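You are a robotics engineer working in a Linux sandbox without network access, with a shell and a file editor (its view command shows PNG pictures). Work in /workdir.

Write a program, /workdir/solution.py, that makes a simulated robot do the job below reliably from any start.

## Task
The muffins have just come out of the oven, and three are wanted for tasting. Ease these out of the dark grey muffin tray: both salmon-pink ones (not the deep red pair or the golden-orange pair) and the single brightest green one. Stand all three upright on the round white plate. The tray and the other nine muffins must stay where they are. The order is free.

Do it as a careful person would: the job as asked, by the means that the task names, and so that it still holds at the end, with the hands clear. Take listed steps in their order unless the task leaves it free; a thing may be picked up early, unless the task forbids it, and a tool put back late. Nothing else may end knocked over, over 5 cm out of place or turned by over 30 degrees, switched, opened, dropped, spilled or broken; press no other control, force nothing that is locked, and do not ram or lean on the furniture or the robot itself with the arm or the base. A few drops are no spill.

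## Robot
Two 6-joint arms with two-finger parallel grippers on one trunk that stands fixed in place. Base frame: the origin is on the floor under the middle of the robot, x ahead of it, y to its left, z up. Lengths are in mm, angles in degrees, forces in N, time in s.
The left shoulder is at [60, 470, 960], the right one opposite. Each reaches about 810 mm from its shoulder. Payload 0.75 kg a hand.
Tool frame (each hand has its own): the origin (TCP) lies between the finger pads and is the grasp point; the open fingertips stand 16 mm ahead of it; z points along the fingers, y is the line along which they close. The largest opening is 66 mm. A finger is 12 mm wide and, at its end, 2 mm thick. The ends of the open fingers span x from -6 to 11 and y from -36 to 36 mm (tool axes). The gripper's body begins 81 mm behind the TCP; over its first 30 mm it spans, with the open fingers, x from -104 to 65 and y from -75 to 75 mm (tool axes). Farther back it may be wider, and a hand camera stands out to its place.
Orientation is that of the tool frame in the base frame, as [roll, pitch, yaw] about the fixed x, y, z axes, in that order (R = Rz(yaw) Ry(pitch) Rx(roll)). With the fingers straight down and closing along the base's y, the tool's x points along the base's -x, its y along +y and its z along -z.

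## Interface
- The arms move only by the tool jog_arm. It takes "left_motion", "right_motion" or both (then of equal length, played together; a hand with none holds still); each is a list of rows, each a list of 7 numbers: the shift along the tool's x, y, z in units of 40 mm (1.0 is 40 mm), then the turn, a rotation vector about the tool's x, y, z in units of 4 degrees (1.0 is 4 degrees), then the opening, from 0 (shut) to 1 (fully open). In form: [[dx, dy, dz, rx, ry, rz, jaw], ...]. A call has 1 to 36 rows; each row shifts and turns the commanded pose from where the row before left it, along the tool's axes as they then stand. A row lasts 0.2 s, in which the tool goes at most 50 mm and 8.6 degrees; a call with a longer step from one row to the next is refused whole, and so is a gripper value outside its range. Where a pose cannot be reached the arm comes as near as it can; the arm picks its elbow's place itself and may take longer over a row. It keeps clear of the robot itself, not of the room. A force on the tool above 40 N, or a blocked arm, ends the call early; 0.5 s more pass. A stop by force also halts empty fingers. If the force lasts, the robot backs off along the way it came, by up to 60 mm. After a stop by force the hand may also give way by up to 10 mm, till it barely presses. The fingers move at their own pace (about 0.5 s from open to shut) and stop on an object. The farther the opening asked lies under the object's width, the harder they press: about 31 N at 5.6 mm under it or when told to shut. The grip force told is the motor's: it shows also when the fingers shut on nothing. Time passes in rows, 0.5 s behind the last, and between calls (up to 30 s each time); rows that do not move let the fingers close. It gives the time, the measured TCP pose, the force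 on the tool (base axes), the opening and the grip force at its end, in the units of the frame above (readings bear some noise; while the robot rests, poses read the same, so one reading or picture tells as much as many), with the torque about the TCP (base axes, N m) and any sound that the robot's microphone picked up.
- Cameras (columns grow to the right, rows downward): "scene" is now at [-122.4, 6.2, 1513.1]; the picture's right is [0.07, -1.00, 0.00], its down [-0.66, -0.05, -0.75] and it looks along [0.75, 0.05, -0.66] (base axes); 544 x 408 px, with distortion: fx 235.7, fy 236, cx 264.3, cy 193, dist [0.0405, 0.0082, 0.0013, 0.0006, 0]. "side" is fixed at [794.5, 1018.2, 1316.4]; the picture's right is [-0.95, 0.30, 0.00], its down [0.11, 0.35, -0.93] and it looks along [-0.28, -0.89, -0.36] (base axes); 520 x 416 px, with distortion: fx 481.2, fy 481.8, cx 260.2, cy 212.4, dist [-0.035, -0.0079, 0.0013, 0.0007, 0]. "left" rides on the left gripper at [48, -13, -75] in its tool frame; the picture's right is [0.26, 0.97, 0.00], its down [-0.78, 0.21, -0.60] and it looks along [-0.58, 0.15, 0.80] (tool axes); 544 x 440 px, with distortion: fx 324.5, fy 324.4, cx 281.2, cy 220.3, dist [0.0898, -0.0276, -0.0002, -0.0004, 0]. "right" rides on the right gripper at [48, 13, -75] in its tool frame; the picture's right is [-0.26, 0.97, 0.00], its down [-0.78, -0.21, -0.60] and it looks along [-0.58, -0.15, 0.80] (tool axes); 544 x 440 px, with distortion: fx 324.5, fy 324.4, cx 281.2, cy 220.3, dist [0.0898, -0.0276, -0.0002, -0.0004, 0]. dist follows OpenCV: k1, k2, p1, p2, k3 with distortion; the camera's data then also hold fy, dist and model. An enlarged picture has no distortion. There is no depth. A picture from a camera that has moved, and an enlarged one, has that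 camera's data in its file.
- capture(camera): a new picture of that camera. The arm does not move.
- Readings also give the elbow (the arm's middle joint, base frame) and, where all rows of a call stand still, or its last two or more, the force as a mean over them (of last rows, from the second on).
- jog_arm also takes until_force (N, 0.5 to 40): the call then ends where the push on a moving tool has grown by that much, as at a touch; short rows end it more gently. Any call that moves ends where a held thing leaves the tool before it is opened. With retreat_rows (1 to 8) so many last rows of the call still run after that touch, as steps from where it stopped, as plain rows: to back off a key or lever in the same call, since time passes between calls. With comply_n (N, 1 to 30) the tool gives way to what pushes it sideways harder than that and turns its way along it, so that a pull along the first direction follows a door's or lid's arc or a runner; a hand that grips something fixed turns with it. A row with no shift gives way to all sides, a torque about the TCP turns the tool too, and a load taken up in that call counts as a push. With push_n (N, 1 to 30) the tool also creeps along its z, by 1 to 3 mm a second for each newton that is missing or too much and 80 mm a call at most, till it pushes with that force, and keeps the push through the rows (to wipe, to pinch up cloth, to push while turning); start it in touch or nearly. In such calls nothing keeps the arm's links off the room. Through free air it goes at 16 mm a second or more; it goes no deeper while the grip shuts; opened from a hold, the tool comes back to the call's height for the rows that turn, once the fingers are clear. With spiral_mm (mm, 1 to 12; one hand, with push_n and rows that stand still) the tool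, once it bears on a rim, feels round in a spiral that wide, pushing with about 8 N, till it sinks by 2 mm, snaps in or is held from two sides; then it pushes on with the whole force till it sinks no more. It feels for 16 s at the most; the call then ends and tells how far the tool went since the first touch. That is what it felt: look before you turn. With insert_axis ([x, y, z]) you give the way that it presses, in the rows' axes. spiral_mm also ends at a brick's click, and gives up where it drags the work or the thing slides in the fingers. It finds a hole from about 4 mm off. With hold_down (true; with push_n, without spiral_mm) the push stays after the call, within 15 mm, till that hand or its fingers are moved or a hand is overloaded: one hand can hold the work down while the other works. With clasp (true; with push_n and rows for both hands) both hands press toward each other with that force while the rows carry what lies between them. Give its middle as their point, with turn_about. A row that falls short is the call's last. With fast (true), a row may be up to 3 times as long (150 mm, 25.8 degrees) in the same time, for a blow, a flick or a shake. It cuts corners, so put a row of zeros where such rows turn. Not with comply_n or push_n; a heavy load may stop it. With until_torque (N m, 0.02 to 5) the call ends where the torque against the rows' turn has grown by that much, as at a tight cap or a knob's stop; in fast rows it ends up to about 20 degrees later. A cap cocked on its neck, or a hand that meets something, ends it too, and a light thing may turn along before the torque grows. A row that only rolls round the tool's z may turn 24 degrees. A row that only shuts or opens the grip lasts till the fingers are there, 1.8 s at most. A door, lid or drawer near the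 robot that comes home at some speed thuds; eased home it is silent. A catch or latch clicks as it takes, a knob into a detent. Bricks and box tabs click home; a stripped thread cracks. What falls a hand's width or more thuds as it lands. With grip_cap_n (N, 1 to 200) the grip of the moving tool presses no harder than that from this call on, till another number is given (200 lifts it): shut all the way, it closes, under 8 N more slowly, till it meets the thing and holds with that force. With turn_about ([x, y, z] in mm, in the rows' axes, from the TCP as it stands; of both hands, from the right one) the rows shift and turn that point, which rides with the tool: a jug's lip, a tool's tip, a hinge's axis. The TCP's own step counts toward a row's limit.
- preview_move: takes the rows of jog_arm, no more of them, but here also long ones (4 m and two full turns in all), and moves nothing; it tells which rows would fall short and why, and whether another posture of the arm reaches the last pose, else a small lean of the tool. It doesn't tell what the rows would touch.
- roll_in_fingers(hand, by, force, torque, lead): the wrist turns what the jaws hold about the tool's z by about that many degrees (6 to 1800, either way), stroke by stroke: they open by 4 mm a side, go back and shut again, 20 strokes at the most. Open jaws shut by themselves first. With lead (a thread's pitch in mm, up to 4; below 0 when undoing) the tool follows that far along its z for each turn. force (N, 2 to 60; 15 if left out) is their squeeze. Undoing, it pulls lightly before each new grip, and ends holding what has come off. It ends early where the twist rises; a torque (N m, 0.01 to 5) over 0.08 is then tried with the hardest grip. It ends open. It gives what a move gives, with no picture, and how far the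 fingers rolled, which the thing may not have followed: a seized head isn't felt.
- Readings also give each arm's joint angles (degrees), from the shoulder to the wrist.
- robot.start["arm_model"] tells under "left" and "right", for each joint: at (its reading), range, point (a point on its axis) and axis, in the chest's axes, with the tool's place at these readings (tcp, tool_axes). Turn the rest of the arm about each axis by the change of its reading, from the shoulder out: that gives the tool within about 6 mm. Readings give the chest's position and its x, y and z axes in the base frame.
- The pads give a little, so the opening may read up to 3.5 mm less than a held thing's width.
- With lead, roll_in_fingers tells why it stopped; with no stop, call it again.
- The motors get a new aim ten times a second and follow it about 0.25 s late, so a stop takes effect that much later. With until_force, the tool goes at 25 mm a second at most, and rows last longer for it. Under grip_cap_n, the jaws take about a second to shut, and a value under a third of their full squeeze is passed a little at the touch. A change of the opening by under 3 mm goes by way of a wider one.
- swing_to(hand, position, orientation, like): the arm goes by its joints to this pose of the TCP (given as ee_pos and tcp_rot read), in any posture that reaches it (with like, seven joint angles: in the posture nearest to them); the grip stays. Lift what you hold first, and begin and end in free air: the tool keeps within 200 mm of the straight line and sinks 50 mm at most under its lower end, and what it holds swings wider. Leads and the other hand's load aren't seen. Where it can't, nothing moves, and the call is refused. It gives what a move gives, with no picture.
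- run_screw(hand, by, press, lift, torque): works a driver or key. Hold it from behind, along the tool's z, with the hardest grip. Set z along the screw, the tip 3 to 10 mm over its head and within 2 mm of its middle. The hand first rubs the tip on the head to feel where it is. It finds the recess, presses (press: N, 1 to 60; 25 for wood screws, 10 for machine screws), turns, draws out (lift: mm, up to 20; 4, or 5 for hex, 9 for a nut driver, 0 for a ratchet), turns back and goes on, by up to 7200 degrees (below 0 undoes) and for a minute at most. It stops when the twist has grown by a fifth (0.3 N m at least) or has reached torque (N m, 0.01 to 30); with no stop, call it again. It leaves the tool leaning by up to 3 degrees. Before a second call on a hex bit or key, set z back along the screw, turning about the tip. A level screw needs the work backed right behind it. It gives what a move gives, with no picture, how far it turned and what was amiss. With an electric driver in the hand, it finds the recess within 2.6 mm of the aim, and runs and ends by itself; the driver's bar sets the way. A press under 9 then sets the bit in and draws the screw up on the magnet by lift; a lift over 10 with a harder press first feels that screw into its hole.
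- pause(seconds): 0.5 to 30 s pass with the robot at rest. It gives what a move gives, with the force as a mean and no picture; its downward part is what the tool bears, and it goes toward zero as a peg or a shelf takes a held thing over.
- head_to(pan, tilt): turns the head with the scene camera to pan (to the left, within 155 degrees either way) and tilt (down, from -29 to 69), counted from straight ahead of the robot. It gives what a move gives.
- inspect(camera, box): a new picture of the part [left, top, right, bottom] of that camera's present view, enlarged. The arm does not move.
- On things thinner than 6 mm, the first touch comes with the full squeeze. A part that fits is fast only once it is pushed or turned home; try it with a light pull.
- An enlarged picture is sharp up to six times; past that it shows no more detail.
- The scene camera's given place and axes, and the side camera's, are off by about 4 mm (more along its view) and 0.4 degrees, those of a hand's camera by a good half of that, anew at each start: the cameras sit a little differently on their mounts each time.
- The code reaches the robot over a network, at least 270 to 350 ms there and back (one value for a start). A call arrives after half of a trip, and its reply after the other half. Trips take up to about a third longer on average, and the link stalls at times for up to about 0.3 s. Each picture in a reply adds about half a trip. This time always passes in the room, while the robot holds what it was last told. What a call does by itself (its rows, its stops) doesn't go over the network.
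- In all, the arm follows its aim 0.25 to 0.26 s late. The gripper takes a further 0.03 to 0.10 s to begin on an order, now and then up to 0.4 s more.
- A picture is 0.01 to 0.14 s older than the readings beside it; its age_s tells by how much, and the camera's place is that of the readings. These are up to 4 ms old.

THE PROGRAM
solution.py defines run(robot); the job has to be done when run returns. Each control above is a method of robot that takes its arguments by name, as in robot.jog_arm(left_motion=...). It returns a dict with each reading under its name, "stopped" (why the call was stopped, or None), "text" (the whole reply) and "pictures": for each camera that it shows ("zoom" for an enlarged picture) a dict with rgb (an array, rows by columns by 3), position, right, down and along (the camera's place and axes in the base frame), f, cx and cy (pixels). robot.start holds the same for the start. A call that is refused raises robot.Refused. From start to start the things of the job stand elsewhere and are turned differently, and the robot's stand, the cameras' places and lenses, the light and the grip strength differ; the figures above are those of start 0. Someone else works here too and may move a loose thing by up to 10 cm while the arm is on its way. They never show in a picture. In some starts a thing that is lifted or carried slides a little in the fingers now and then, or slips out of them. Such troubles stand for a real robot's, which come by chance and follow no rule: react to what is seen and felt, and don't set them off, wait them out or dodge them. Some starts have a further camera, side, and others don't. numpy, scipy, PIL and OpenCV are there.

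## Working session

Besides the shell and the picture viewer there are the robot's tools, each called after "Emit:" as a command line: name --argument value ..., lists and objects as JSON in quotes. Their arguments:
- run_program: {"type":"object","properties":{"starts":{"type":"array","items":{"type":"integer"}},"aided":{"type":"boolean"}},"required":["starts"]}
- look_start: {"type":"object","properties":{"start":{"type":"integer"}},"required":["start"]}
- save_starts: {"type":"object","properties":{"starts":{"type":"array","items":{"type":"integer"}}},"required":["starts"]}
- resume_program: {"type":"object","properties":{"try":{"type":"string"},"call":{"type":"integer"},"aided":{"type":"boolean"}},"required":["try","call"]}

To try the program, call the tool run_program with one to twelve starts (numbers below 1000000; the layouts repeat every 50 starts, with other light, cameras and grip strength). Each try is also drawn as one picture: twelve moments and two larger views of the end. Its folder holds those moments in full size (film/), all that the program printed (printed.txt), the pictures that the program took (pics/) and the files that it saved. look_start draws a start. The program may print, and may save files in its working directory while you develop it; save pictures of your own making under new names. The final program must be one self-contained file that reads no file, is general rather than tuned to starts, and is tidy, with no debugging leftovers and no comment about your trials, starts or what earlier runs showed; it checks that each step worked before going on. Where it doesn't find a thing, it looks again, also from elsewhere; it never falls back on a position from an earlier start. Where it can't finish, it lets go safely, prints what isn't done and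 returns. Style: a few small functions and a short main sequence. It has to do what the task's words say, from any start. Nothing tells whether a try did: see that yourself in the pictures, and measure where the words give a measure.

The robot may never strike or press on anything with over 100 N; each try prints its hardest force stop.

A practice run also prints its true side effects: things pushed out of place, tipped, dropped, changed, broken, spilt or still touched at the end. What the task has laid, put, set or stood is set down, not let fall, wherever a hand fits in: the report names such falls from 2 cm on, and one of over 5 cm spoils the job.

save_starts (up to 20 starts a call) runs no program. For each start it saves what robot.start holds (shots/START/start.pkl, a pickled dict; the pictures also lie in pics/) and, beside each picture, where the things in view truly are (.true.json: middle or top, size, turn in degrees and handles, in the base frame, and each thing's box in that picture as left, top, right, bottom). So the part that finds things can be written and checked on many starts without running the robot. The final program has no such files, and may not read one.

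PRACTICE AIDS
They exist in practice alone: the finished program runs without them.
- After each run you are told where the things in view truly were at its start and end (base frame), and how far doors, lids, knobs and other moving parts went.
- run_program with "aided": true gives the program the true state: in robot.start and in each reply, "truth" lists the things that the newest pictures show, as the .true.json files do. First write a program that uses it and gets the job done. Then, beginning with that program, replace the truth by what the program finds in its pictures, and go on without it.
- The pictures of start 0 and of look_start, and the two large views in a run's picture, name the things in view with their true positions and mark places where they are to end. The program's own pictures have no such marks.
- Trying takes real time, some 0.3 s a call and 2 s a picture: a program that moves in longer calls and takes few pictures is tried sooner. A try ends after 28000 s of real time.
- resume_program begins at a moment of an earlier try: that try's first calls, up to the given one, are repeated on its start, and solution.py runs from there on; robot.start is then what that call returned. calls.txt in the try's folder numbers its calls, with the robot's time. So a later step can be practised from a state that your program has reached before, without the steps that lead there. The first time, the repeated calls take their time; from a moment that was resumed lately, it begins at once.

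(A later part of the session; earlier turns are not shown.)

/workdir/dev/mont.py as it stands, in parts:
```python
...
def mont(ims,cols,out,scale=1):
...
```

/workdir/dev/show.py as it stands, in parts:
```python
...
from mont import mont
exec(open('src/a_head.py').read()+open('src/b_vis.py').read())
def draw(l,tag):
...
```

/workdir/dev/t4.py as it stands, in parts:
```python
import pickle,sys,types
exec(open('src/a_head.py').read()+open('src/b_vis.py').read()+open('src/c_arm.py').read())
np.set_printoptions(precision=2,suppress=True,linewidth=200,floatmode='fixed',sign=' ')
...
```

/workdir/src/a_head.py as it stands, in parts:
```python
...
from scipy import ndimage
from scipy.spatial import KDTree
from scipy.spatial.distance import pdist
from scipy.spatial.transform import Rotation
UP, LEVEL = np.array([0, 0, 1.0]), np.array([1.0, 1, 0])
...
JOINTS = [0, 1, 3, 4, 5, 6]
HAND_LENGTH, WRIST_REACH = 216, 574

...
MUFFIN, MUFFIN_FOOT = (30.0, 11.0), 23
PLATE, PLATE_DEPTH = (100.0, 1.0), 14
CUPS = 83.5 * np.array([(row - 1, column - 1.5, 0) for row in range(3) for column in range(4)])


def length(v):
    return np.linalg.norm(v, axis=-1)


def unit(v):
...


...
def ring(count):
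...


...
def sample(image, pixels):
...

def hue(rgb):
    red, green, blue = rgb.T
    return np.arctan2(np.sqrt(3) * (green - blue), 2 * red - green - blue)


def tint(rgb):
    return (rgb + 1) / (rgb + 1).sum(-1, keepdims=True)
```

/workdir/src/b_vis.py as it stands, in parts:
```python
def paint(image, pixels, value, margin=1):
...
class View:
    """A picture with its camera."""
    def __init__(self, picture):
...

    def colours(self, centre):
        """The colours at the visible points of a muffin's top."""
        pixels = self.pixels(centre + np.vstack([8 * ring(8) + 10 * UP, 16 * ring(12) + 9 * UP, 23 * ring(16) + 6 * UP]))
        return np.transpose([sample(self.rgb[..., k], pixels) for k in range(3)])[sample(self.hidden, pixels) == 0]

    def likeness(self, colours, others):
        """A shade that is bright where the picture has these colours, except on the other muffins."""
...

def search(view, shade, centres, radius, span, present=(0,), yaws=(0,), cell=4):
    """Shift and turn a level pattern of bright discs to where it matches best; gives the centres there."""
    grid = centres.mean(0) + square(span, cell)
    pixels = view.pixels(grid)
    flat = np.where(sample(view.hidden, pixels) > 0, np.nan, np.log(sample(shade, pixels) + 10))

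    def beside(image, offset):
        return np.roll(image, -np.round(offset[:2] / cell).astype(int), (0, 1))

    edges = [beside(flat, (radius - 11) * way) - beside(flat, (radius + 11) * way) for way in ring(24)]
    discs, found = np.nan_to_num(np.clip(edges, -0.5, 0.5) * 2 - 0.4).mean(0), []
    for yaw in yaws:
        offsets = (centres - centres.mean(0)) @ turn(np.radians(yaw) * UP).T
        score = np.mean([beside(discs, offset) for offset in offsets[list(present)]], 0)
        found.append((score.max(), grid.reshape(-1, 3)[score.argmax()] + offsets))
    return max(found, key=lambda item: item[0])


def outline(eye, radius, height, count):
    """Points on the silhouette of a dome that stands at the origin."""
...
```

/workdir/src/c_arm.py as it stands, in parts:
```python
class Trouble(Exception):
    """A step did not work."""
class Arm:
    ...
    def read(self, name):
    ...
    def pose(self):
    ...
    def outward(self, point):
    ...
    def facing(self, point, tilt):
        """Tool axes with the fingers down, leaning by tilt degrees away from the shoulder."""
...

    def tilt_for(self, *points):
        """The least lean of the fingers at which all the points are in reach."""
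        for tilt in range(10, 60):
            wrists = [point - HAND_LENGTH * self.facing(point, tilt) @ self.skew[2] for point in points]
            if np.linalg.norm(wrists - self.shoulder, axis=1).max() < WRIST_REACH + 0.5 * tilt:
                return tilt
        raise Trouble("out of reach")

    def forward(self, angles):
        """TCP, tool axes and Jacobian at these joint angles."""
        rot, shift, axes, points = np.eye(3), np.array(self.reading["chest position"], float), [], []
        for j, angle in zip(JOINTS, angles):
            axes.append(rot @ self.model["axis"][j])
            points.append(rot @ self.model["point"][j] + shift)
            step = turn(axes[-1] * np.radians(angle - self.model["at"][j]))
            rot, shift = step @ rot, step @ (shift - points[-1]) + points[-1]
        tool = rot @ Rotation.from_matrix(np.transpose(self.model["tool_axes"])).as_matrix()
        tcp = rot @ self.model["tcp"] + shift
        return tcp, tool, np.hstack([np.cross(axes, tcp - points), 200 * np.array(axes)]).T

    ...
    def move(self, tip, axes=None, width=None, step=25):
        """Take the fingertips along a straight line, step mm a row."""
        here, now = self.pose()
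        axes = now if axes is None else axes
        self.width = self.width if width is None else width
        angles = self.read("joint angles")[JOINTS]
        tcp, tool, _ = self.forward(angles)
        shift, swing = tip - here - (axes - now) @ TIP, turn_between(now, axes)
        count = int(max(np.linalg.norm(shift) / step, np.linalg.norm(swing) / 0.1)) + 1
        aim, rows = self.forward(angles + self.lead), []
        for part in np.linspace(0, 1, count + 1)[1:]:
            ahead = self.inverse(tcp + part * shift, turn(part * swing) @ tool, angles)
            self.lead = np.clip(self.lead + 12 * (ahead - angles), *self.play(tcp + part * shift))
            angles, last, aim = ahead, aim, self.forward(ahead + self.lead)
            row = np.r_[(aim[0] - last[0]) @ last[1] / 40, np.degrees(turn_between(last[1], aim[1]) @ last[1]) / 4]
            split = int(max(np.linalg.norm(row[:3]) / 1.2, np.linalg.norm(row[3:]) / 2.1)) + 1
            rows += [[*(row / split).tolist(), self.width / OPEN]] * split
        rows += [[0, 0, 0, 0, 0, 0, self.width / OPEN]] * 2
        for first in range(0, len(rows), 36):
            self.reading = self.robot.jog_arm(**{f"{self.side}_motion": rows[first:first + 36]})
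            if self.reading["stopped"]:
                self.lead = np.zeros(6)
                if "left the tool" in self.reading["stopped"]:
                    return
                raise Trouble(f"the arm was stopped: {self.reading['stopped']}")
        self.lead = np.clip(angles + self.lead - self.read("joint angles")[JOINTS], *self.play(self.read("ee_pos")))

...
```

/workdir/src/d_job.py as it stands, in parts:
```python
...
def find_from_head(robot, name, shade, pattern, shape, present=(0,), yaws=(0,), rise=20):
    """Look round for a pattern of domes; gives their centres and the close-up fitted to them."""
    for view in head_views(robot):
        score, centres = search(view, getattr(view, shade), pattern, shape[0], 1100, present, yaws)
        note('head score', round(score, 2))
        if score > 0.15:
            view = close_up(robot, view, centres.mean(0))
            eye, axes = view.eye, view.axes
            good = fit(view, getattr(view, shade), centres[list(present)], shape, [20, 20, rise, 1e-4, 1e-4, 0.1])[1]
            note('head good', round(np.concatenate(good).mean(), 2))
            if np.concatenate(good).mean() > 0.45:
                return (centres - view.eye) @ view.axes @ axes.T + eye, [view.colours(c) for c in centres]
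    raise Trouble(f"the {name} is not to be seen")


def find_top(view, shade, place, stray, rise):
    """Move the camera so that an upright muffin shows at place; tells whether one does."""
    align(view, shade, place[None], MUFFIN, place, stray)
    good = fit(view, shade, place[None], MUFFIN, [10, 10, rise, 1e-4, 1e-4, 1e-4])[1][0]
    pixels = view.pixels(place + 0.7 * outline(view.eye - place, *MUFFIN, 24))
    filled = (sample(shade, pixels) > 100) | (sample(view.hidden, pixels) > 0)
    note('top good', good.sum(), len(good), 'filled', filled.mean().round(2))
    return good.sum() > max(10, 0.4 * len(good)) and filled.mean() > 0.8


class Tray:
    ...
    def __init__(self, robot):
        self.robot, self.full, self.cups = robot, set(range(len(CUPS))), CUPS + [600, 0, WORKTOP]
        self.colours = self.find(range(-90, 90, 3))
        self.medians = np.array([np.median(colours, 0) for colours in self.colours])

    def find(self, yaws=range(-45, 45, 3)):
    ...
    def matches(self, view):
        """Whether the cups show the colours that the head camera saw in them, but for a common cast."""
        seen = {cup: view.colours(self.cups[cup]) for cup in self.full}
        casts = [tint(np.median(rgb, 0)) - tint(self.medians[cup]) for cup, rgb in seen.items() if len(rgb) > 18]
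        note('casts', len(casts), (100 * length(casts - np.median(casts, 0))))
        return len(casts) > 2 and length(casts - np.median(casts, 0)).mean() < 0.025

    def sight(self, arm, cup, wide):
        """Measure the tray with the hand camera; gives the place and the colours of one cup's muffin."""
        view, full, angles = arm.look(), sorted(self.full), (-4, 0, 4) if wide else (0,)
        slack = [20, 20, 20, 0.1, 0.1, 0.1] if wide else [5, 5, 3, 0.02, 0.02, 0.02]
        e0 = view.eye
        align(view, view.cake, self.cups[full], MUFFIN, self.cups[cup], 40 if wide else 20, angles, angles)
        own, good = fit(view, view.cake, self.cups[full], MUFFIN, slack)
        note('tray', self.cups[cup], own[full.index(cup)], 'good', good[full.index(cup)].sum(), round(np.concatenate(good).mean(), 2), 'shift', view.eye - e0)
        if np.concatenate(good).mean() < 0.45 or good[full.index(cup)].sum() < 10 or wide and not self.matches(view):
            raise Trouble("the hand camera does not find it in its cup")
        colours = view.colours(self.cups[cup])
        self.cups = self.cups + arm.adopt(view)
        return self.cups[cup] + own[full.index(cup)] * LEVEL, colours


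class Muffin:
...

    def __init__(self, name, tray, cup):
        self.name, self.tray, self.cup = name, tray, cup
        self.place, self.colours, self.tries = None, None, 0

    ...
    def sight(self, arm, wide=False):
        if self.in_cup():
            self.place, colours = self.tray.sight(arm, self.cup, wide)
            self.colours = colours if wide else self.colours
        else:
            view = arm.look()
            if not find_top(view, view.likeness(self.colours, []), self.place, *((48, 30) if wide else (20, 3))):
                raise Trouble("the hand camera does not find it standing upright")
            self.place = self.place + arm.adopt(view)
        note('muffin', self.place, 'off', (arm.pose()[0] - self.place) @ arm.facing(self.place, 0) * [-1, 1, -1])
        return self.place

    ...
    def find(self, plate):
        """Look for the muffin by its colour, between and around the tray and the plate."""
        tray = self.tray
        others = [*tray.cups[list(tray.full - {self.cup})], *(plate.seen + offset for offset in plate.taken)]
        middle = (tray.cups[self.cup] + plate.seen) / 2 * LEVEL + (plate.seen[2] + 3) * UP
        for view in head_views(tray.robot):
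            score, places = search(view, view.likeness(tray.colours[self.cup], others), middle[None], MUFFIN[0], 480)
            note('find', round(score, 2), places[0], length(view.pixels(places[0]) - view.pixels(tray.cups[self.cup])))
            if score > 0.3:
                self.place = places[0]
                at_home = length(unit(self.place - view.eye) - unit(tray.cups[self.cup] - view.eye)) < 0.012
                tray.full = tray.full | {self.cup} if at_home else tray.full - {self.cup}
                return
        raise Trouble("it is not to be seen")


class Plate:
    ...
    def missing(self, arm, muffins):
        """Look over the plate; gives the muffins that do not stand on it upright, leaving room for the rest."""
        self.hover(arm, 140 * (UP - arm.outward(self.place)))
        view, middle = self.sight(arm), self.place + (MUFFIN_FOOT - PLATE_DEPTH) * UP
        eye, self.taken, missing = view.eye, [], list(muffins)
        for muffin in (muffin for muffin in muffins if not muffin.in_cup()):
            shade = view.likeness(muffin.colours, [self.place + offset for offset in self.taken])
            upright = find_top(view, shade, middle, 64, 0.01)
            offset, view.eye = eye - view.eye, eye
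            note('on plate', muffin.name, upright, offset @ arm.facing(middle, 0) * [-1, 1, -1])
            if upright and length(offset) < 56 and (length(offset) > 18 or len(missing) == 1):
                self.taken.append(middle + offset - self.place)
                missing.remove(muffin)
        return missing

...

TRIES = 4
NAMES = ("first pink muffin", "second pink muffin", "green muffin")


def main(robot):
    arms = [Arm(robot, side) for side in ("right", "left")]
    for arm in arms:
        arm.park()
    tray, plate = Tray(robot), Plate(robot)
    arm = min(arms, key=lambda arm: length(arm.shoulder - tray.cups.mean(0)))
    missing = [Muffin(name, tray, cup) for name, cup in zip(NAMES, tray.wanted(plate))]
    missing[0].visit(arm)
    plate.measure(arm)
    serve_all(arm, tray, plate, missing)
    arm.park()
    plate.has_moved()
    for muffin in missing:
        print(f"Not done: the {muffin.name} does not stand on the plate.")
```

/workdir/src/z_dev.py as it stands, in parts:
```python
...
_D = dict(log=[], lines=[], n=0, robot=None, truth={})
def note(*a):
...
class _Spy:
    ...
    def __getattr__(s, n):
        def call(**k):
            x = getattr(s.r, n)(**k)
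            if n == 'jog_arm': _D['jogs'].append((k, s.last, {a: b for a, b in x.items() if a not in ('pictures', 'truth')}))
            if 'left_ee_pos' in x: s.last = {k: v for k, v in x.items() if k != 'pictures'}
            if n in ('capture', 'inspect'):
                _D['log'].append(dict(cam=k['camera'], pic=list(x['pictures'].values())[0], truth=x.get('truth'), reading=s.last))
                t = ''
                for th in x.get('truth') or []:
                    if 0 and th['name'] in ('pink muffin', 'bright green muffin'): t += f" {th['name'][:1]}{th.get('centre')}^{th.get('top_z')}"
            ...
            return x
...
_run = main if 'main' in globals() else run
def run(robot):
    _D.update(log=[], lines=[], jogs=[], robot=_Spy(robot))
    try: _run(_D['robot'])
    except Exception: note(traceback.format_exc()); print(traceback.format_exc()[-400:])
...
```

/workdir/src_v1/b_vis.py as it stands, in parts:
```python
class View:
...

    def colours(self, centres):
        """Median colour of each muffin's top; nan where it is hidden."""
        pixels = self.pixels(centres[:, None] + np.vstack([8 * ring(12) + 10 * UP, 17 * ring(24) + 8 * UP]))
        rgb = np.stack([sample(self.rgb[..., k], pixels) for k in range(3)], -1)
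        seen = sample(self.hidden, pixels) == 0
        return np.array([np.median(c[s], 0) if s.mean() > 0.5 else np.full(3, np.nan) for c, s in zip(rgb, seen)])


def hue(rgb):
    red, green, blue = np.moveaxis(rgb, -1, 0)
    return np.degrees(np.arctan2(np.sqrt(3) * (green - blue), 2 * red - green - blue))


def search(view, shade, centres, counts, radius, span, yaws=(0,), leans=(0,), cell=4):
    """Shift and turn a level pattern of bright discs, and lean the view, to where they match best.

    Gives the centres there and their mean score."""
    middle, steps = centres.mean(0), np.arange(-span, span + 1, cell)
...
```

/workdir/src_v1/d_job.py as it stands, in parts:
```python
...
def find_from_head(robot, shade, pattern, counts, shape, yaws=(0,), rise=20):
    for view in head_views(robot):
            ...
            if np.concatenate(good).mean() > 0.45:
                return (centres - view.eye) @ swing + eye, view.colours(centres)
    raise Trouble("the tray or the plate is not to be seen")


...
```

```bash
cd /workdir && python3 dev/show.py 3 0.95 016_start23:30,32,33,36,75,55; ls runs/016_start23/film; python3 - <<'E'
import pickle
J=pickle.load(open('/workdir/runs/016_start23/jogs.pkl','rb'))
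for k,a,b in J:
    if 180<b['time_s']<196 or 434<b['time_s']<452: print(b['time_s'],b['left_joint angles'],b['left_ee_pos'],b['left_tcp_rot'])
import pickle
m=pickle.load(open('/workdir/shots/0/start.pkl','rb'))['arm_model']['left']; print(m)
E
```

```text
00_0s.png
01_28s.png
02_61s.png
03_113s.png
04_158s.png
05_218s.png
06_265s.png
07_328s.png
08_370s.png
09_414s.png
10_464s.png
11_498s.png
180.6 [-2.9, 36.0, 0.0, 40.4, 0.0, 79.0, -0.2] [658.6, 499.9, 1057.3] [180.0, 24.7, -177.2]
182.9 [-9.1, 45.3, 0.0, 32.4, 0.0, 59.6, 0.0] [735.1, 578.7, 1046.0] [-179.9, 42.8, -170.7]
186.7 [-8.8, 47.1, 0.0, 45.3, -0.6, 31.2, 0.6] [777.8, 582.4, 997.7] [-180.0, 56.5, -170.9]
189.4 [-9.3, 53.5, 0.0, 39.6, 0.0, 29.8, -0.2] [794.1, 589.9, 966.3] [179.8, 57.2, -171.0]
191.7 [-9.0, 57.5, 0.0, 34.1, -0.7, 31.5, 0.4] [802.8, 589.5, 954.3] [179.4, 57.0, -171.2]
194.0 [-9.0, 61.5, 0.0, 27.5, -0.7, 33.9, 0.5] [810.1, 590.1, 947.8] [179.5, 57.2, -171.2]
434.3 [-9.4, 58.4, 0.0, 31.6, 1.8, 34.1, -2.4] [802.6, 588.8, 954.7] [179.7, 56.0, -172.2]
436.3 [-9.1, 60.8, 0.0, 27.6, 0.4, 35.4, -0.6] [807.5, 589.0, 951.3] [179.9, 56.2, -171.3]
439.2 [-9.0, 68.6, 0.0, 13.9, -0.2, 39.5, -0.1] [818.2, 590.6, 947.1] [179.5, 58.0, -171.4]
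441.5 [-9.2, 67.8, 0.0, 13.8, -0.1, 40.6, -1.5] [816.2, 592.6, 956.4] [177.4, 57.9, -173.8]
444.5 [-9.3, 68.9, 0.0, 13.5, 0.0, 40.7, -2.4] [816.2, 594.3, 943.0] [176.3, 56.9, -175.1]
447.0 [-9.0, 67.4, 0.0, 14.6, -0.3, 44.4, -0.1] [808.2, 589.5, 943.0] [179.4, 53.6, -171.4]
449.3 [-9.2, 59.1, 0.0, 21.8, 0.5, 42.9, -1.3] [800.8, 588.7, 998.2] [179.0, 56.1, -172.4]
450.8 [-9.1, 58.7, 0.0, 22.5, 0.3, 42.4, -1.1] [800.7, 588.4, 1000.8] [178.9, 56.5, -172.4]
{'at': [60.97, 24.35, 0.0, 45.79, 0.04, 110.54, 60.95], 'range': [[-175.0, 175.0], [-104.0, 70.0], [0.0, 0.0], [2.0, 178.0], [-175.0, 175.0], [-105.0, 126.0], [-175.0, 175.0]], 'point': [[60.0, 470.0, -48.1], [60.0, 470.0, 0.0], [60.0, 470.0, 0.0], [146.4, 314.4, 248.8], [237.6, 149.9, 316.7], [283.3, 67.7, 350.7], [282.6, 68.7, 245.9]], 'axis': [[0.0, 0.0, -1.0], [0.8744, 0.4853, 0.0], [0.0, 0.0, 0.0], [0.8744, 0.4853, 0.0], [-0.4564, 0.8224, -0.3397], [0.8745, 0.485, -0.0007], [0.0063, -0.01, 0.9999]], 'slides': [False, False, False, False, False, False, False], 'tcp': [282.1, 69.7, 150.9], 'tool_axes': [[-1.0, -0.0002, 0.0055], [-0.0002, 1.0, 0.01], [-0.0055, 0.01, -0.9999]]}
```

View /workdir/dev/m1.png

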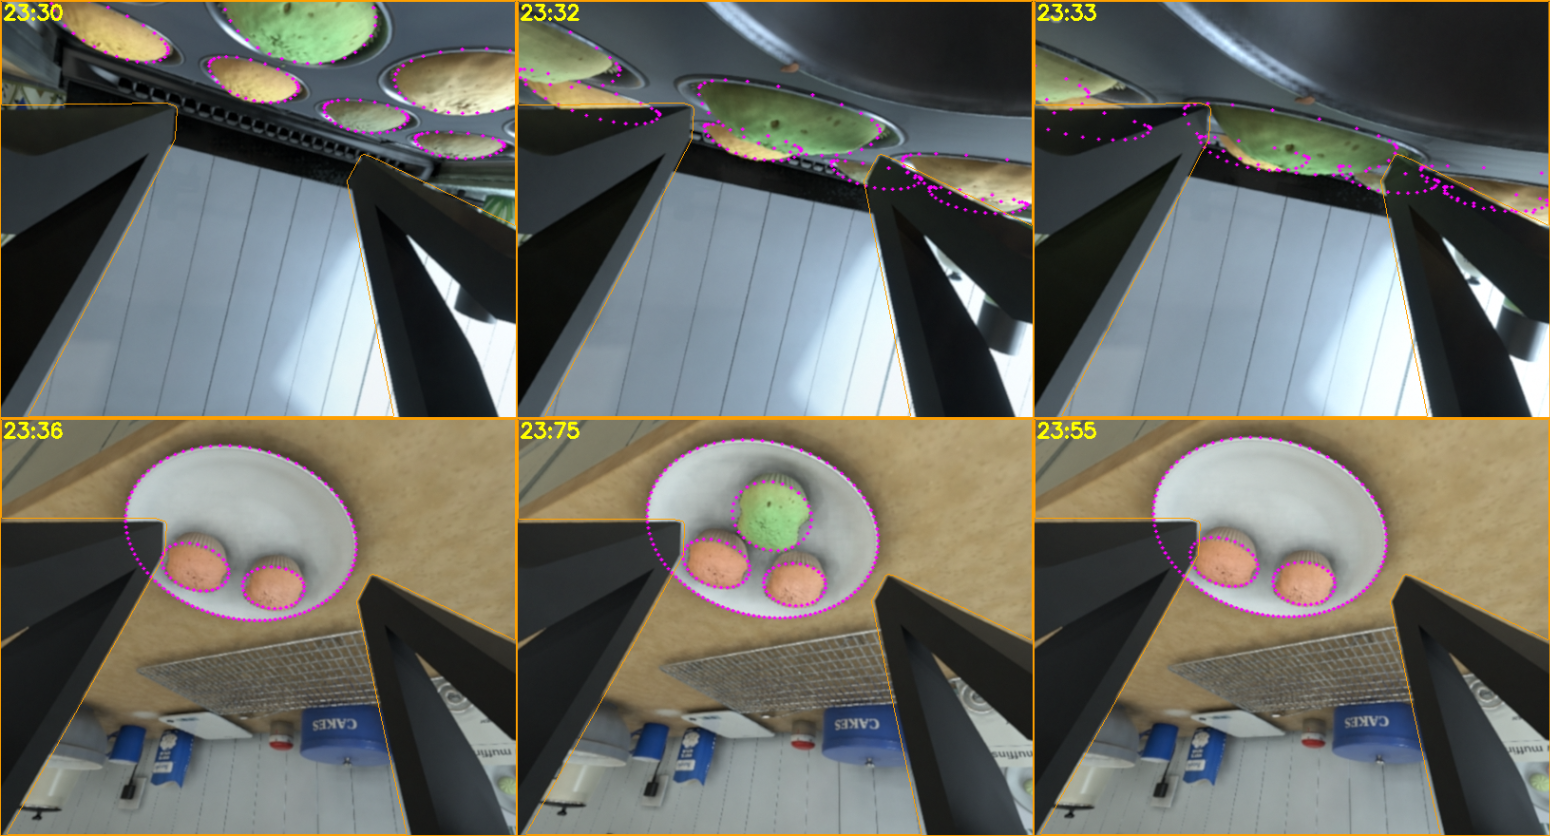

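```bash
cd /workdir && grep -B1 '^find' runs/016_start23/notes.txt; cat > dev/t10.py <<'E'
import pickle,sys,glob
sys.path.insert(0,'dev')
from show import *
def vw(l):
    f=l['fits'][0]; v=View(l['pic']); v.hidden=l['fit']['hidden'].astype(np.float32); v.eye,v.axes=f['eye'],f['axes']; return v
log=pickle.load(open(f'runs/016_start23/log.pkl','rb'))
g=lambda a: cv2.cvtColor(a.astype(np.uint8),cv2.COLOR_GRAY2BGR)
ims=[]
hc=vw(log[1]).colours(log[1]['fit']['centres'][1])
ims+=[log[46]['pic']['rgb'][...,::-1],g(View(log[46]['pic']).likeness(hc,[])),g(View(log[0]['pic']).likeness(hc,[]))]
for i in range(15,22):
    if log[i]['cam']=='left' and len(log[i]['fit']['centres'])==11: break
c=vw(log[i]).colours(log[i]['fit']['centres'][0]); print(c.round())
ims+=[draw(log[i],str(i)),log[36]['pic']['rgb'][...,::-1],g(vw(log[36]).likeness(c,[]))]
print(log[36]['pic']['rgb'][185:200:5,185:235:8].reshape(-1,3))
mont(ims,3,'dev/m1.png',0.95)
E
python3 dev/t10.py | tr -d '\n'
```

```text
  [39] capture scene 
find 0.6 [ 781.0  567.9  962.6] 1.177470324881897
--
  [46] capture scene 
find 0.54 [1067.3  -46.7  962.6] 176.55655728826474
--
  [52] capture scene 
find 0.54 [1067.4  -46.6  962.6] 176.5469600878477
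--
  [58] capture scene 
find 0.55 [ 475.3  421.4  962.6] 42.58551936272511
--
  [65] capture scene 
find 0.6 [ 780.9  567.8  962.6] 1.168014603417936
[[232. 192. 166.] [246. 209. 184.] [239. 199. 174.] [238. 195. 171.] [245. 206. 180.] [241. 200. 173.] [222. 179. 153.] [221. 178. 153.] [235. 194. 167.] [242. 203. 178.] [248. 214. 189.] [253. 221. 195.] [249. 214. 189.] [244. 201. 174.] [241. 196. 168.] [219. 173. 146.] [214. 168. 140.] [227. 182. 155.] [222. 177. 152.] [231. 187. 161.] [216. 173. 146.] [230. 189. 162.] [247. 212. 186.] [252. 219. 192.] [250. 213. 182.] [247. 210. 180.] [249. 209. 178.] [245. 200. 168.] [231. 181. 148.] [206. 158. 124.] [186. 139. 107.] [168. 122.  89.] [166. 121.  90.] [170. 127.  98.] [184. 142. 114.] [200. 160. 135.]][[180 189 190] [181 191 193] [178 189 191] [168 177 176] [162 169 168] [160 168 168] [163 171 169] [121 108  80] [189 199 198] [187 197 197] [184 195 196] [178 187 187] [173 183 181] [170 179 178] [134 117  82] [127 112  81] [188 197 193] [188 198 198] [183 194 194] [182 191 192] [180 189 190]]
```

View /workdir/dev/m1.png

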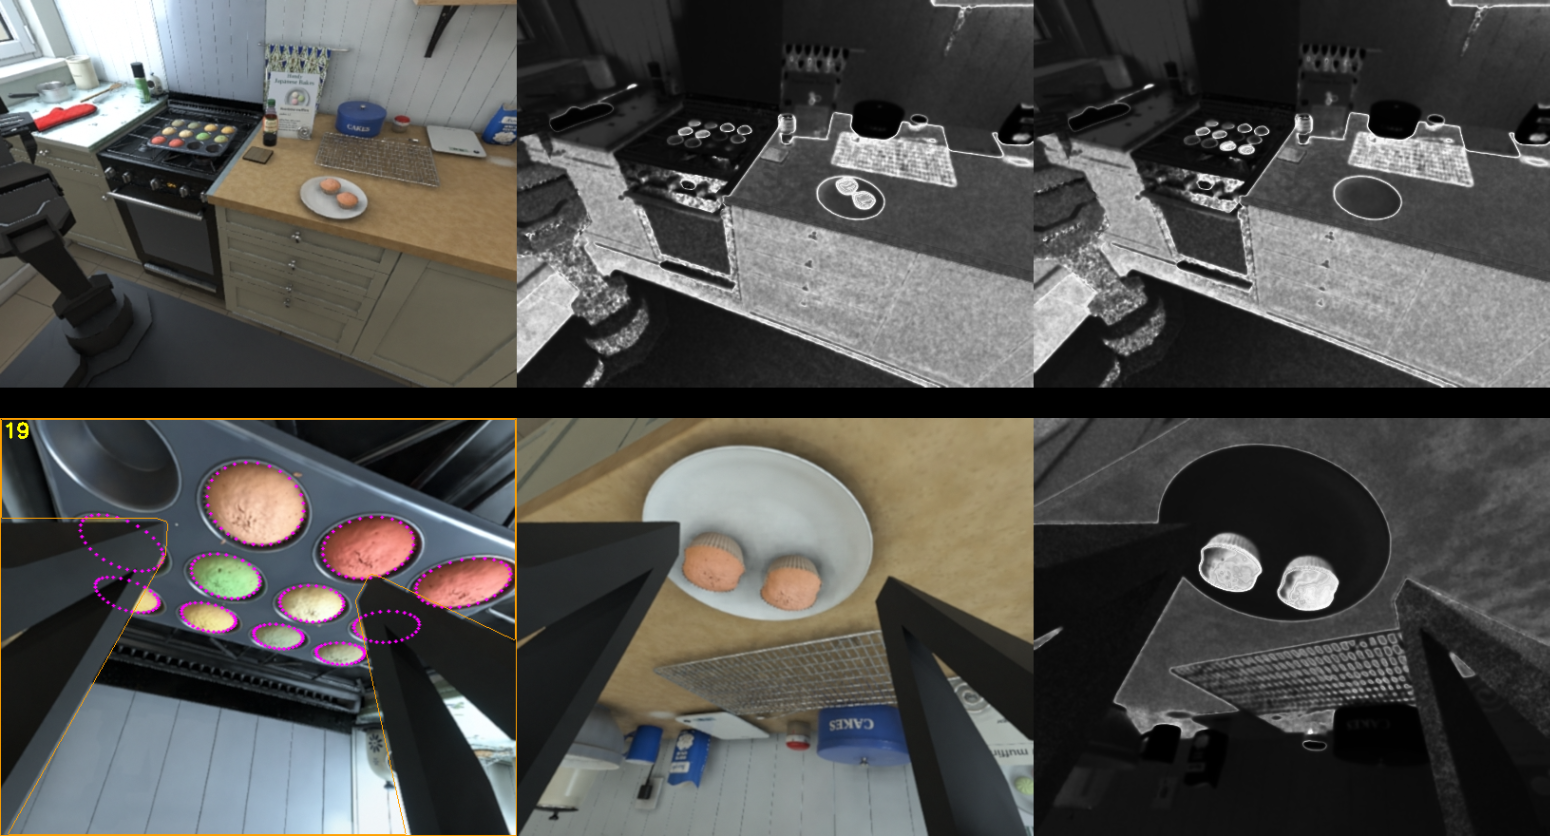

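```bash
cd /workdir && cat > dev/t10.py <<'E'
import pickle,sys,glob
sys.path.insert(0,'dev')
from show import *
np.set_printoptions(precision=0,suppress=True,linewidth=200)
def vw(l):
    f=l.get('fits',[l['fit']])[0]; v=View(l['pic']); v.hidden=l['fit']['hidden'].astype(np.float32); v.eye,v.axes=f['eye'],f['axes']; return v
def H(rgb):
    red, green, blue = np.moveaxis(rgb, -1, 0)
    return np.degrees(np.arctan2(np.sqrt(3) * (green - blue), 2 * red - green - blue))
def like(v,h):
    return 550*np.ptp(v.rgb,axis=2)/(v.rgb.max(2)+30)/(1+((H(v.rgb)-h)/(5+0.17*h))**4)
g=lambda a: cv2.cvtColor(np.clip(a,0,255).astype(np.uint8),cv2.COLOR_GRAY2BGR)
ims=[]
for d in sorted(glob.glob('runs/01[46]_*')):
    log=pickle.load(open(f'{d}/log.pkl','rb'))
    hh=np.array([H(np.median(vw(log[1]).colours(c),0)) for c in log[1]['fit']['centres']])
    hl=np.array([H(np.median(vw(log[4]).colours(c),0)) for c in log[4]['fit']['centres']])
    print(d,hh,hl)
    if d[5:] in('016_start23','014_start0','016_start11'):
        k=max(i for i,l in enumerate(log) if l['cam']=='left')
        v=View(log[k]['pic']); ims.append(np.clip(np.dstack([v.white*.3,like(v,hl[5]),like(v,hl[0])]),0,255).astype(np.uint8))
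        v=View(log[4]['pic']); ims.append(np.clip(np.dstack([v.white*.3,like(v,hl[5]),like(v,hl[0])]),0,255).astype(np.uint8))
        for j in (0,-2):
            v=View(log[j]['pic']); ims.append(cv2.resize(np.clip(np.dstack([v.white*.3,like(v,hh[5]),like(v,hh[0])]),0,255).astype(np.uint8)[60:280,140:412],None,fx=2,fy=2))
mont(ims,4,'dev/m1.png',0.72)
E
python3 dev/t10.py 2>&1 | grep runs/
```

```text
runs/014_start0 [ 20.  24.   5.   6.  89. 113.  61.  53.  49.  51. 115.  93.] [ 23.  22.   7.  nan  82. 104.  nan  42.  45.  48.  53.  nan]
runs/014_start1 [ 18.  19.   4.   4.  86. 113.  53.  47.  45.  48. 105.  84.] [ 20.  21.   4.   7.  94. 116.  47.  nan  49.  52. 121.  nan]
runs/014_start2 [ 20.  20.   4.   3.  85. 112.  59.  47.  46.  47. 113.  95.] [ 22.  20.  nan  nan  79. 106.  53.  nan  48.  52.  86.  65.]
runs/014_start4 [ 23.  32.   7.   8.  85. 113.  59.  59.  54.  56. 114.  85.] [ 22.  22.   6.  11.  83. 108.  43.  nan  46.  48.  94.  nan]
runs/014_start5 [ 19.  20.   5.   5.  83. 111.  54.  47.  47.  47.  93.  79.] [ 22.  25.   7.  nan  82. 108.  nan  nan  47.  46.  94.  nan]
runs/014_start8 [ 20.  23.   5.   5.  83. 111.  58.  51.  46.  47. 101.  83.] [ 22.  23.  nan  nan  85. 109.  59.  nan  48.  50. 100.  74.]
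runs/016_start11 [ 21.  24.   6.   7.  86. 112.  59.  52.  49.  49. 102.  89.] [ 20.  19.   6.  nan  77. 104.  nan  nan  47.  52.  76.  nan]
runs/016_start23 [ 18.  23.   5.   5.  79. 106.  53.  42.  49.  50.  89.  70.] [ 21.  22.   6.  nan  88. 112.  nan  45.  47.  51. 111.  nan]
runs/016_start4 [ 23.  32.   7.   8.  86. 113.  59.  59.  54.  56. 114.  85.] [ 23.  22.   7.  11.  84. 106.  45.  nan  47.  49.  89.  nan]
```

View /workdir/dev/m1.png

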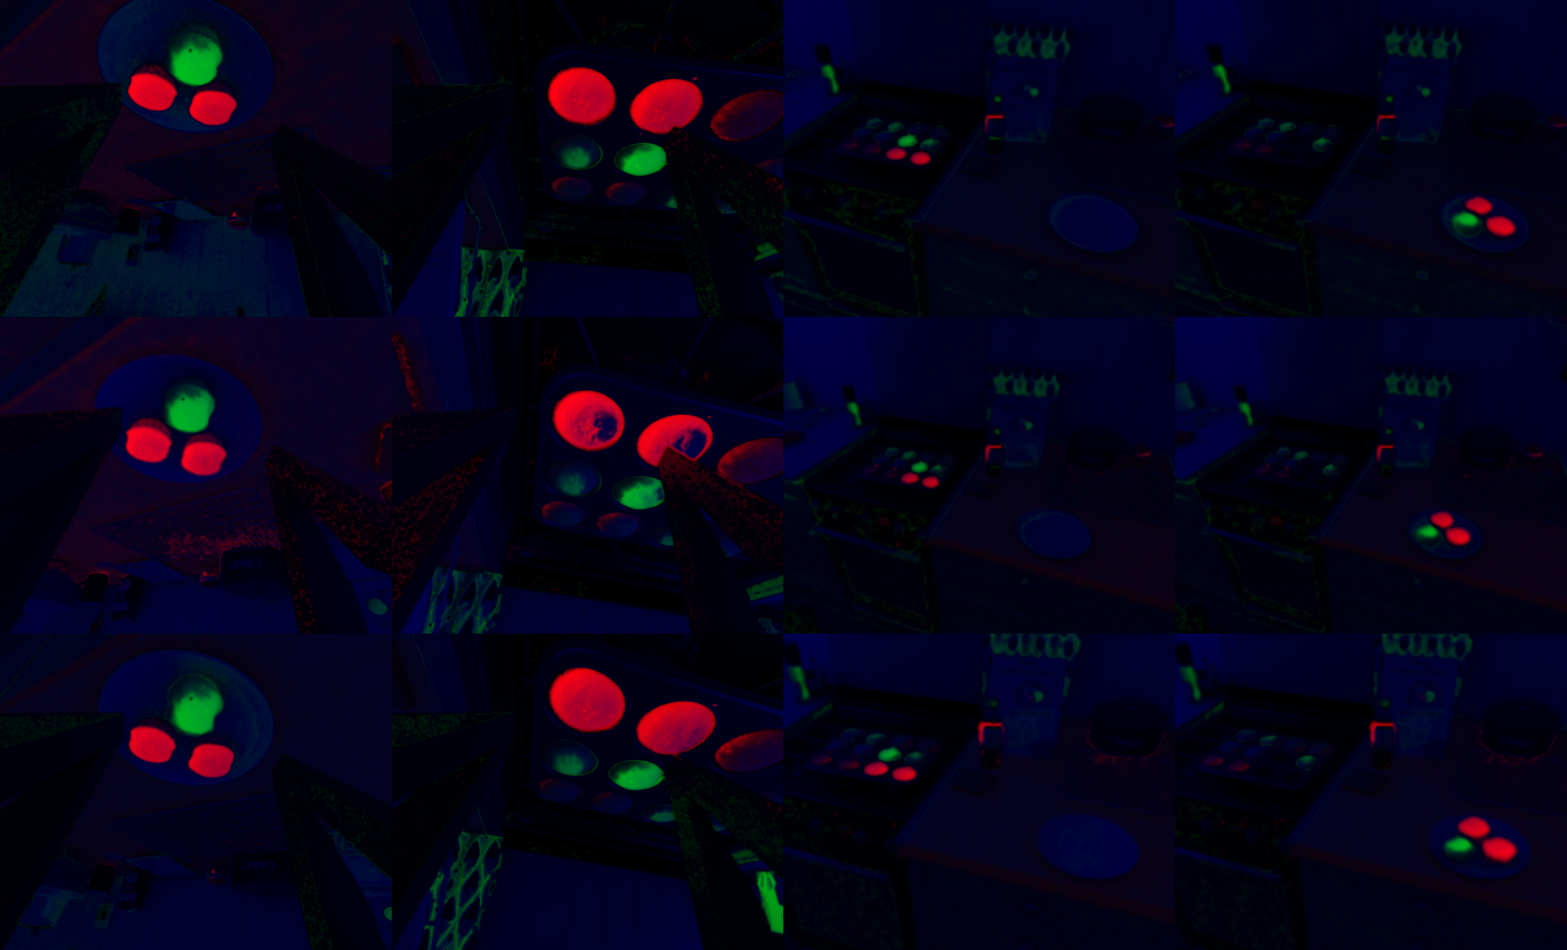

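```bash
cd /workdir && python3 - <<'E'
def sub(f,*pairs):
    s=open(f).read()
    for a,b in pairs:
        assert a in s,(f,a)
        s=s.replace(a,b)
    open(f,'w').write(s)
sub('src/a_head.py',("from scipy.spatial import KDTree\n",""),
('''    red, green, blue = rgb.T
    return np.arctan2(np.sqrt(3) * (green - blue), 2 * red - green - blue)''','''    red, green, blue = np.moveaxis(rgb, -1, 0)
    return np.degrees(np.arctan2(np.sqrt(3) * (green - blue), 2 * red - green - blue))'''),
('''def tint(rgb):
    return (rgb + 1) / (rgb + 1).sum(-1, keepdims=True)


''',''),("HAND_LENGTH, WRIST_REACH = 216, 574","ARM_LENGTH, HAND_LENGTH = 603, 216"),
("for column in range(4)])\n",'''for column in range(4)])

# The wanted muffins, with the hue of their tops and its spread in degrees.
WANTED = {"first pink muffin": (21, 9), "second pink muffin": (21, 9), "green muffin": (97, 38)}
TRIES = 4
'''))
s=open('src/b_vis.py').read()
a=s.index('    def colours('); b=s.index('def search(')
s=s[:a]+'''    def colours(self, centres):
        """The colour of each muffin's top, without its highlights; nan where it is hidden."""
        pixels = self.pixels(centres[:, None] + np.vstack([8 * ring(12) + 10 * UP, 17 * ring(24) + 8 * UP]))
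        rgb = np.stack([sample(self.rgb[..., k], pixels) for k in range(3)], -1)
        seen = sample(self.hidden, pixels) == 0
        return np.array([np.percentile(c[s], 30, 0) if s.mean() > 0.5 else [np.nan] * 3 for c, s in zip(rgb, seen)])

    def likeness(self, hues, others=()):
        """A shade that is bright where the picture is rich in these hues, except on the other muffins."""
        saturation = np.ptp(self.rgb, axis=2) / (self.rgb.max(2) + 30)
        shade = 550 * saturation / (1 + ((hue(self.rgb) - hues[0]) / hues[1]) ** 4)
        for centre in others:
            paint(shade, self.pixels(centre + outline(self.eye - centre, *MUFFIN, 24)), 0)
        return 100 + shade


'''+s[b:]
open('src/b_vis.py','w').write(s)
s=open('src/c_arm.py').read()
a=s.index('    def tilt_for('); b=s.index('    def forward(')
s=s[:a]+'''    def spare(self, tip, axes):
        """How much farther the arm could stretch at this pose."""
        return ARM_LENGTH - length(tip - HAND_LENGTH * axes @ self.skew[2] - self.shoulder)

    def tilt_for(self, tip):
        """The least lean of the fingers at which a point is in easy reach."""
        for tilt in range(10, 57):
            if self.spare(tip, self.facing(tip, tilt)) > np.interp(tilt, (10, 45, 55, 56), (24, 6, -3, -20)):
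                return tilt
        raise Trouble("out of reach")

'''+s[b:]
s=s.replace('''        angles = self.read("joint angles")[JOINTS]
        tcp, tool, _''','''        tip = tip + min(self.spare(tip, axes), 0) * self.outward(tip)
        angles = self.read("joint angles")[JOINTS]
        tcp, tool, _''')
open('src/c_arm.py','w').write(s)
sub('src/d_job.py',("[view.colours(c) for c in centres]","view.colours(centres)"),
("        self.medians = np.array([np.median(colours, 0) for colours in self.colours])\n",""),("self.medians","self.colours"),
('''        seen = {cup: view.colours(self.cups[cup]) for cup in self.full}
        casts = [tint(np.median(rgb, 0)) - tint(self.colours[cup]) for cup, rgb in seen.items() if len(rgb) > 18]
''','''        casts = (unit(view.colours(self.cups)) - unit(self.colours))[list(self.full)]
        casts = casts[np.isfinite(casts[:, 0])]
'''),(".mean() < 0.025",".mean() < 0.05"),
("gives the place and the colours of one","gives the place of one"),("        colours = view.colours(self.cups[cup])\n",""),("* LEVEL, colours\n","* LEVEL\n"),
('''    def __init__(self, name, tray, cup):
        self.name, self.tray, self.cup = name, tray, cup
        self.place, self.colours, self.tries = None, None, 0''','''    def __init__(self, name, tray, cup):
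        self.name, self.hues, self.tray, self.cup = name, WANTED[name], tray, cup
        self.place, self.tries = tray.cups[cup], 0'''),
('''            self.place, colours = self.tray.sight(arm, self.cup, wide)
            self.colours = colours if wide else self.colours
''','''            self.place = self.tray.sight(arm, self.cup, wide)
'''),("view.likeness(self.colours, [])","view.likeness(self.hues)"),("tray.colours[self.cup], others","self.hues, others"),("muffin.colours, [","muffin.hues, ["),
("sample(shade, pixels) > 100","sample(shade, pixels) > 220"),("filled.mean().round(2))","filled.mean().round(2), np.percentile(sample(shade, pixels), [10, 50]))"),
('''TRIES = 4
NAMES = ("first pink muffin", "second pink muffin", "green muffin")


''',''),("zip(NAMES,","zip(WANTED,"),("np.concatenate(good).mean() < 0.45 or good[full","np.concatenate(good).mean() < (0.5 if wide else 0.3) or good[full"),
("max(10, 0.4 * len(good)) and filled.mean() > 0.8","max(10, 0.3 * len(good)) and filled.mean() > 0.75"))
sub('src/z_dev.py',("        def call(**k):\n",'''        def call(**k):
            rows = k.get('left_motion', [])
            if _D['drops'] and rows and rows[0][6] < 0.7 and np.linalg.norm(np.array(rows)[:, :3], axis=1).sum() > 7:
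                f = _D['drops'].pop(0); i = int(f * (len(rows) - 2))
                if f >= 0:
                    k['left_motion'] = [[*r[:6], 0.88] if i <= j < i + 3 else r for j, r in enumerate(rows)]; note('DROP', round(f, 2))
'''),("    try: _run(_D['robot'])","    _D['drops'] = list(np.random.default_rng(int(abs(sum(robot.start['left_ee_pos'])) * 10)).uniform(0, 0.85, NDROP))\n    try: _run(_D['robot'])"))
E
cat > dev/b.sh <<'E'
#!/bin/bash
(cat src/[a-d]_*.py $2 src/z_dev.py; echo; echo "NDROP = ${1:-0}") > solution.py; python3 -c "import solution"
E
chmod +x dev/b.sh; dev/b.sh 3
```

```text
(no output)
```

Emit:
run_program --starts '[10,12,14,16]' --aided true

```text
start 10: the program ran to its end; ended at 531 s after 284 calls; force stops 0; side effects: none; picture: runs/017_start10/film.png
truly, at the start (base frame, mm): pink muffin middle [580.0, 555.0, 930.0]; plate top [431.0, 194.0, 946.0], turned -86.0 degrees; pink muffin middle [578.0, 637.0, 932.0]; bright green muffin middle [661.0, 640.0, 932.0]; side plate middle [431.0, 194.0, 950.0], turned -86.0 degrees; wooden coaster middle [594.0, 366.0, 944.0], turned -94.0 degrees; cooker front right knob middle [427.0, 525.0, 825.0], turned to 0.0 degrees (shut 0.0, open 160.0); lid middle [698.0, 351.0, 1118.0], turned -70.0 degrees; soda bottle middle [698.0, 351.0, 1031.0], turned -70.0 degrees; cooker back right knob middle [427.0, 615.0, 825.0], turned to 0.0 degrees (shut 0.0, open 160.0); large burner cap middle [590.0, 607.0, 901.0], turned -90.0 degrees; large burner crown middle [590.0, 607.0, 892.0], turned -90.0 degrees
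truly, at the end (base frame, mm): pink muffin middle [593.0, 558.0, 940.0]; plate top [431.0, 194.0, 946.0], turned -86.0 degrees; pink muffin middle [409.0, 236.0, 964.0]; bright green muffin middle [439.0, 146.0, 964.0]; cooker oven dial middle [427.0, 750.0, 825.0], turned to 0.0 degrees (shut 0.0, open 260.0); cooker back right knob middle [427.0, 615.0, 825.0], turned to 0.0 degrees (shut 0.0, open 160.0)
truly, parts that move: cooker front right knob turns from 0 (shut) to 160 (open) degrees: 0 at the start, 0 to 0 on the way, 0 at the end; cooker back right knob turns from 0 (shut) to 160 (open) degrees: 0 at the start, 0 to 0 on the way, 0 at the end; cooker oven dial turns from 0 (shut) to 260 (open) degrees: 0 at the start, 0 to 0 on the way, 0 at the end; top drawer slides from 0 (shut) to 615 (open) mm: 0 at the start, 0 to 0 on the way, 0 at the end; second drawer slides from 0 (shut) to 615 (open) mm: 0 at the start, 0 to 0 on the way, 0 at the end
The first pink muffin: it slipped out of the fingers.
The first pink muffin: the hand camera does not find it in its cup.
The first pink muffin: the hand camera does not find it in its cup.
The first pink muffin: the hand camera does not find it in its cup.
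The second pink muffin: it slipped out of the fingers.
The second pink muffin: out of reach.
The second pink muffin: the hand camera does not find it standing upright.
The second pink muffin: the hand camera does not find it standing upright.
The green muffin: it slipped out of the fingers.
Not done: the first pink muffin does not stand on the plate.
Not done: the second pink muffin does not stand on the plate.

start 12: the program ran to its end; ended at 538 s after 259 calls; force stops 0; side effects: none; picture: runs/017_start12/film.png
truly, at the start (base frame, mm): pink muffin middle [530.0, 555.0, 930.0]; plate top [399.0, 29.0, 946.0], turned -78.0 degrees; pink muffin middle [528.0, 637.0, 932.0]; bright green muffin middle [611.0, 640.0, 932.0]; side plate middle [399.0, 29.0, 950.0], turned -78.0 degrees; wooden coaster middle [544.0, 366.0, 944.0], turned -94.0 degrees; soda bottle middle [648.0, 351.0, 1031.0], turned -70.0 degrees; cooling rack middle [670.0, -50.0, 949.0], turned -90.0 degrees; top drawer middle [580.0, 148.0, 803.0], slid to 0.0 (shut 0.0, open 615.0)
truly, at the end (base frame, mm): pink muffin middle [500.0, 486.0, 931.0]; plate top [399.0, 29.0, 946.0], turned -78.0 degrees; pink muffin middle [389.0, 73.0, 964.0]; bright green muffin middle [440.0, 21.0, 964.0]; cooker oven dial middle [377.0, 750.0, 825.0], turned to 0.0 degrees (shut 0.0, open 260.0); cooker back right knob middle [377.0, 615.0, 825.0], turned to 0.0 degrees (shut 0.0, open 160.0); red muffin middle [525.0, 721.0, 932.0]; red muffin middle [521.0, 805.0, 931.0]; cooker front right knob middle [377.0, 525.0, 825.0], turned to 0.0 degrees (shut 0.0, open 160.0); cooker back left knob middle [377.0, 885.0, 825.0], turned to 0.0 degrees (shut 0.0, open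 160.0)
truly, parts that move: top drawer slides from 0 (shut) to 615 (open) mm: 0 at the start, 0 to 0 on the way, 0 at the end; cooker front right knob turns from 0 (shut) to 160 (open) degrees: 0 at the start, 0 to 0 on the way, 0 at the end; cooker back right knob turns from 0 (shut) to 160 (open) degrees: 0 at the start, 0 to 0 on the way, 0 at the end; cooker oven dial turns from 0 (shut) to 260 (open) degrees: 0 at the start, 0 to 0 on the way, 0 at the end; cooker back left knob turns from 0 (shut) to 160 (open) degrees: 0 at the start, 0 to 0 on the way, 0 at the end; second drawer slides from 0 (shut) to 615 (open) mm: 0 at the start, 0 to 0 on the way, 0 at the end
The first pink muffin: it slipped out of the fingers.
The first pink muffin: the hand camera does not find it standing upright.
The first pink muffin: the hand camera does not find it standing upright.
The first pink muffin: the hand camera does not find it standing upright.
The second pink muffin: it slipped out of the fingers.
The second pink muffin: it slipped out of the fingers.
The second pink muffin: the hand camera does not find it standing upright.
The second pink muffin: the hand camera does not find it standing upright.
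Not done: the second pink muffin does not stand on the plate.

start 14: the program ran to its end; ended at 536 s after 283 calls; force stops 0; side effects: none; picture: runs/017_start14/film.png
truly, at the start (base frame, mm): pink muffin middle [580.0, 555.0, 930.0]; plate top [401.0, 162.0, 946.0], turned 9.0 degrees; pink muffin middle [578.0, 637.0, 932.0]; bright green muffin middle [661.0, 640.0, 932.0]; side plate middle [401.0, 162.0, 950.0], turned 9.0 degrees; wooden coaster middle [594.0, 366.0, 944.0], turned -94.0 degrees; lid middle [698.0, 351.0, 1118.0], turned -70.0 degrees; cooker front right knob middle [427.0, 525.0, 825.0], turned to 0.0 degrees (shut 0.0, open 160.0); soda bottle middle [698.0, 351.0, 1031.0], turned -70.0 degrees; cooker back right knob middle [427.0, 615.0, 825.0], turned to 0.0 degrees (shut 0.0, open 160.0); large burner cap middle [590.0, 607.0, 901.0], turned -90.0 degrees; large burner crown middle [590.0, 607.0, 892.0], turned -90.0 degrees; pale green muffin middle [664.0, 557.0, 932.0]; red muffin middle [575.0, 721.0, 932.0]
truly, at the end (base frame, mm): pink muffin middle [524.0, 506.0, 928.0]; plate top [401.0, 162.0, 946.0], turned 9.0 degrees; pink muffin middle [535.0, 465.0, 955.0]; bright green muffin middle [392.0, 121.0, 964.0]; cooker oven dial middle [427.0, 750.0, 825.0], turned to 0.0 degrees (shut 0.0, open 260.0); cooker back right knob middle [427.0, 615.0, 825.0], turned to 0.0 degrees (shut 0.0, open 160.0)
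truly, parts that move: cooker front right knob turns from 0 (shut) to 160 (open) degrees: 0 at the start, 0 to 0 on the way, 0 at the end; cooker back right knob turns from 0 (shut) to 160 (open) degrees: 0 at the start, 0 to 0 on the way, 0 at the end; cooker oven dial turns from 0 (shut) to 260 (open) degrees: 0 at the start, 0 to 0 on the way, 0 at the end; top drawer slides from 0 (shut) to 615 (open) mm: 0 at the start, 0 to 0 on the way, 0 at the end; second drawer slides from 0 (shut) to 615 (open) mm: 0 at the start, 0 to 0 on the way, 0 at the end
The first pink muffin: it slipped out of the fingers.
The first pink muffin: out of reach.
The first pink muffin: the hand camera does not find it standing upright.
The first pink muffin: the hand did not get to its aim.
The second pink muffin: it slipped out of the fingers.
The second pink muffin: the hand camera does not find it standing upright.
The second pink muffin: the hand camera does not find it standing upright.
The second pink muffin: the hand camera does not find it standing upright.
The green muffin: it slipped out of the fingers.
Not done: the first pink muffin does not stand on the plate.
Not done: the second pink muffin does not stand on the plate.

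start 16: the program ran to its end; ended at 536 s after 278 calls; force stops 0; side effects: none; picture: runs/017_start16/film.png
truly, at the start (base frame, mm): pink muffin middle [630.0, 555.0, 930.0]; plate top [476.0, 86.0, 946.0], turned -133.0 degrees; pink muffin middle [628.0, 637.0, 932.0]; bright green muffin middle [711.0, 640.0, 932.0]; side plate middle [476.0, 86.0, 950.0], turned -133.0 degrees; wooden coaster middle [644.0, 366.0, 944.0], turned -94.0 degrees
truly, at the end (base frame, mm): pink muffin middle [580.0, 510.0, 928.0]; plate top [476.0, 86.0, 946.0], turned -133.0 degrees; pink muffin middle [472.0, 42.0, 964.0]; bright green muffin middle [517.0, 102.0, 964.0]; cooker oven dial middle [477.0, 750.0, 825.0], turned to 0.0 degrees (shut 0.0, open 260.0)
truly, parts that move: cooker front right knob turns from 0 (shut) to 160 (open) degrees: 0 at the start, 0 to 0 on the way, 0 at the end; cooker back right knob turns from 0 (shut) to 160 (open) degrees: 0 at the start, 0 to 0 on the way, 0 at the end; cooker oven dial turns from 0 (shut) to 260 (open) degrees: 0 at the start, 0 to 0 on the way, 0 at the end; top drawer slides from 0 (shut) to 615 (open) mm: 0 at the start, 0 to 0 on the way, 0 at the end; second drawer slides from 0 (shut) to 615 (open) mm: 0 at the start, 0 to 0 on the way, 0 at the end
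The first pink muffin: it slipped out of the fingers.
The first pink muffin: out of reach.
The first pink muffin: out of reach.
The first pink muffin: out of reach.
The second pink muffin: it slipped out of the fingers.
The second pink muffin: it slipped out of the fingers.
The second pink muffin: out of reach.
Not done: the second pink muffin does not stand on the plate.
```

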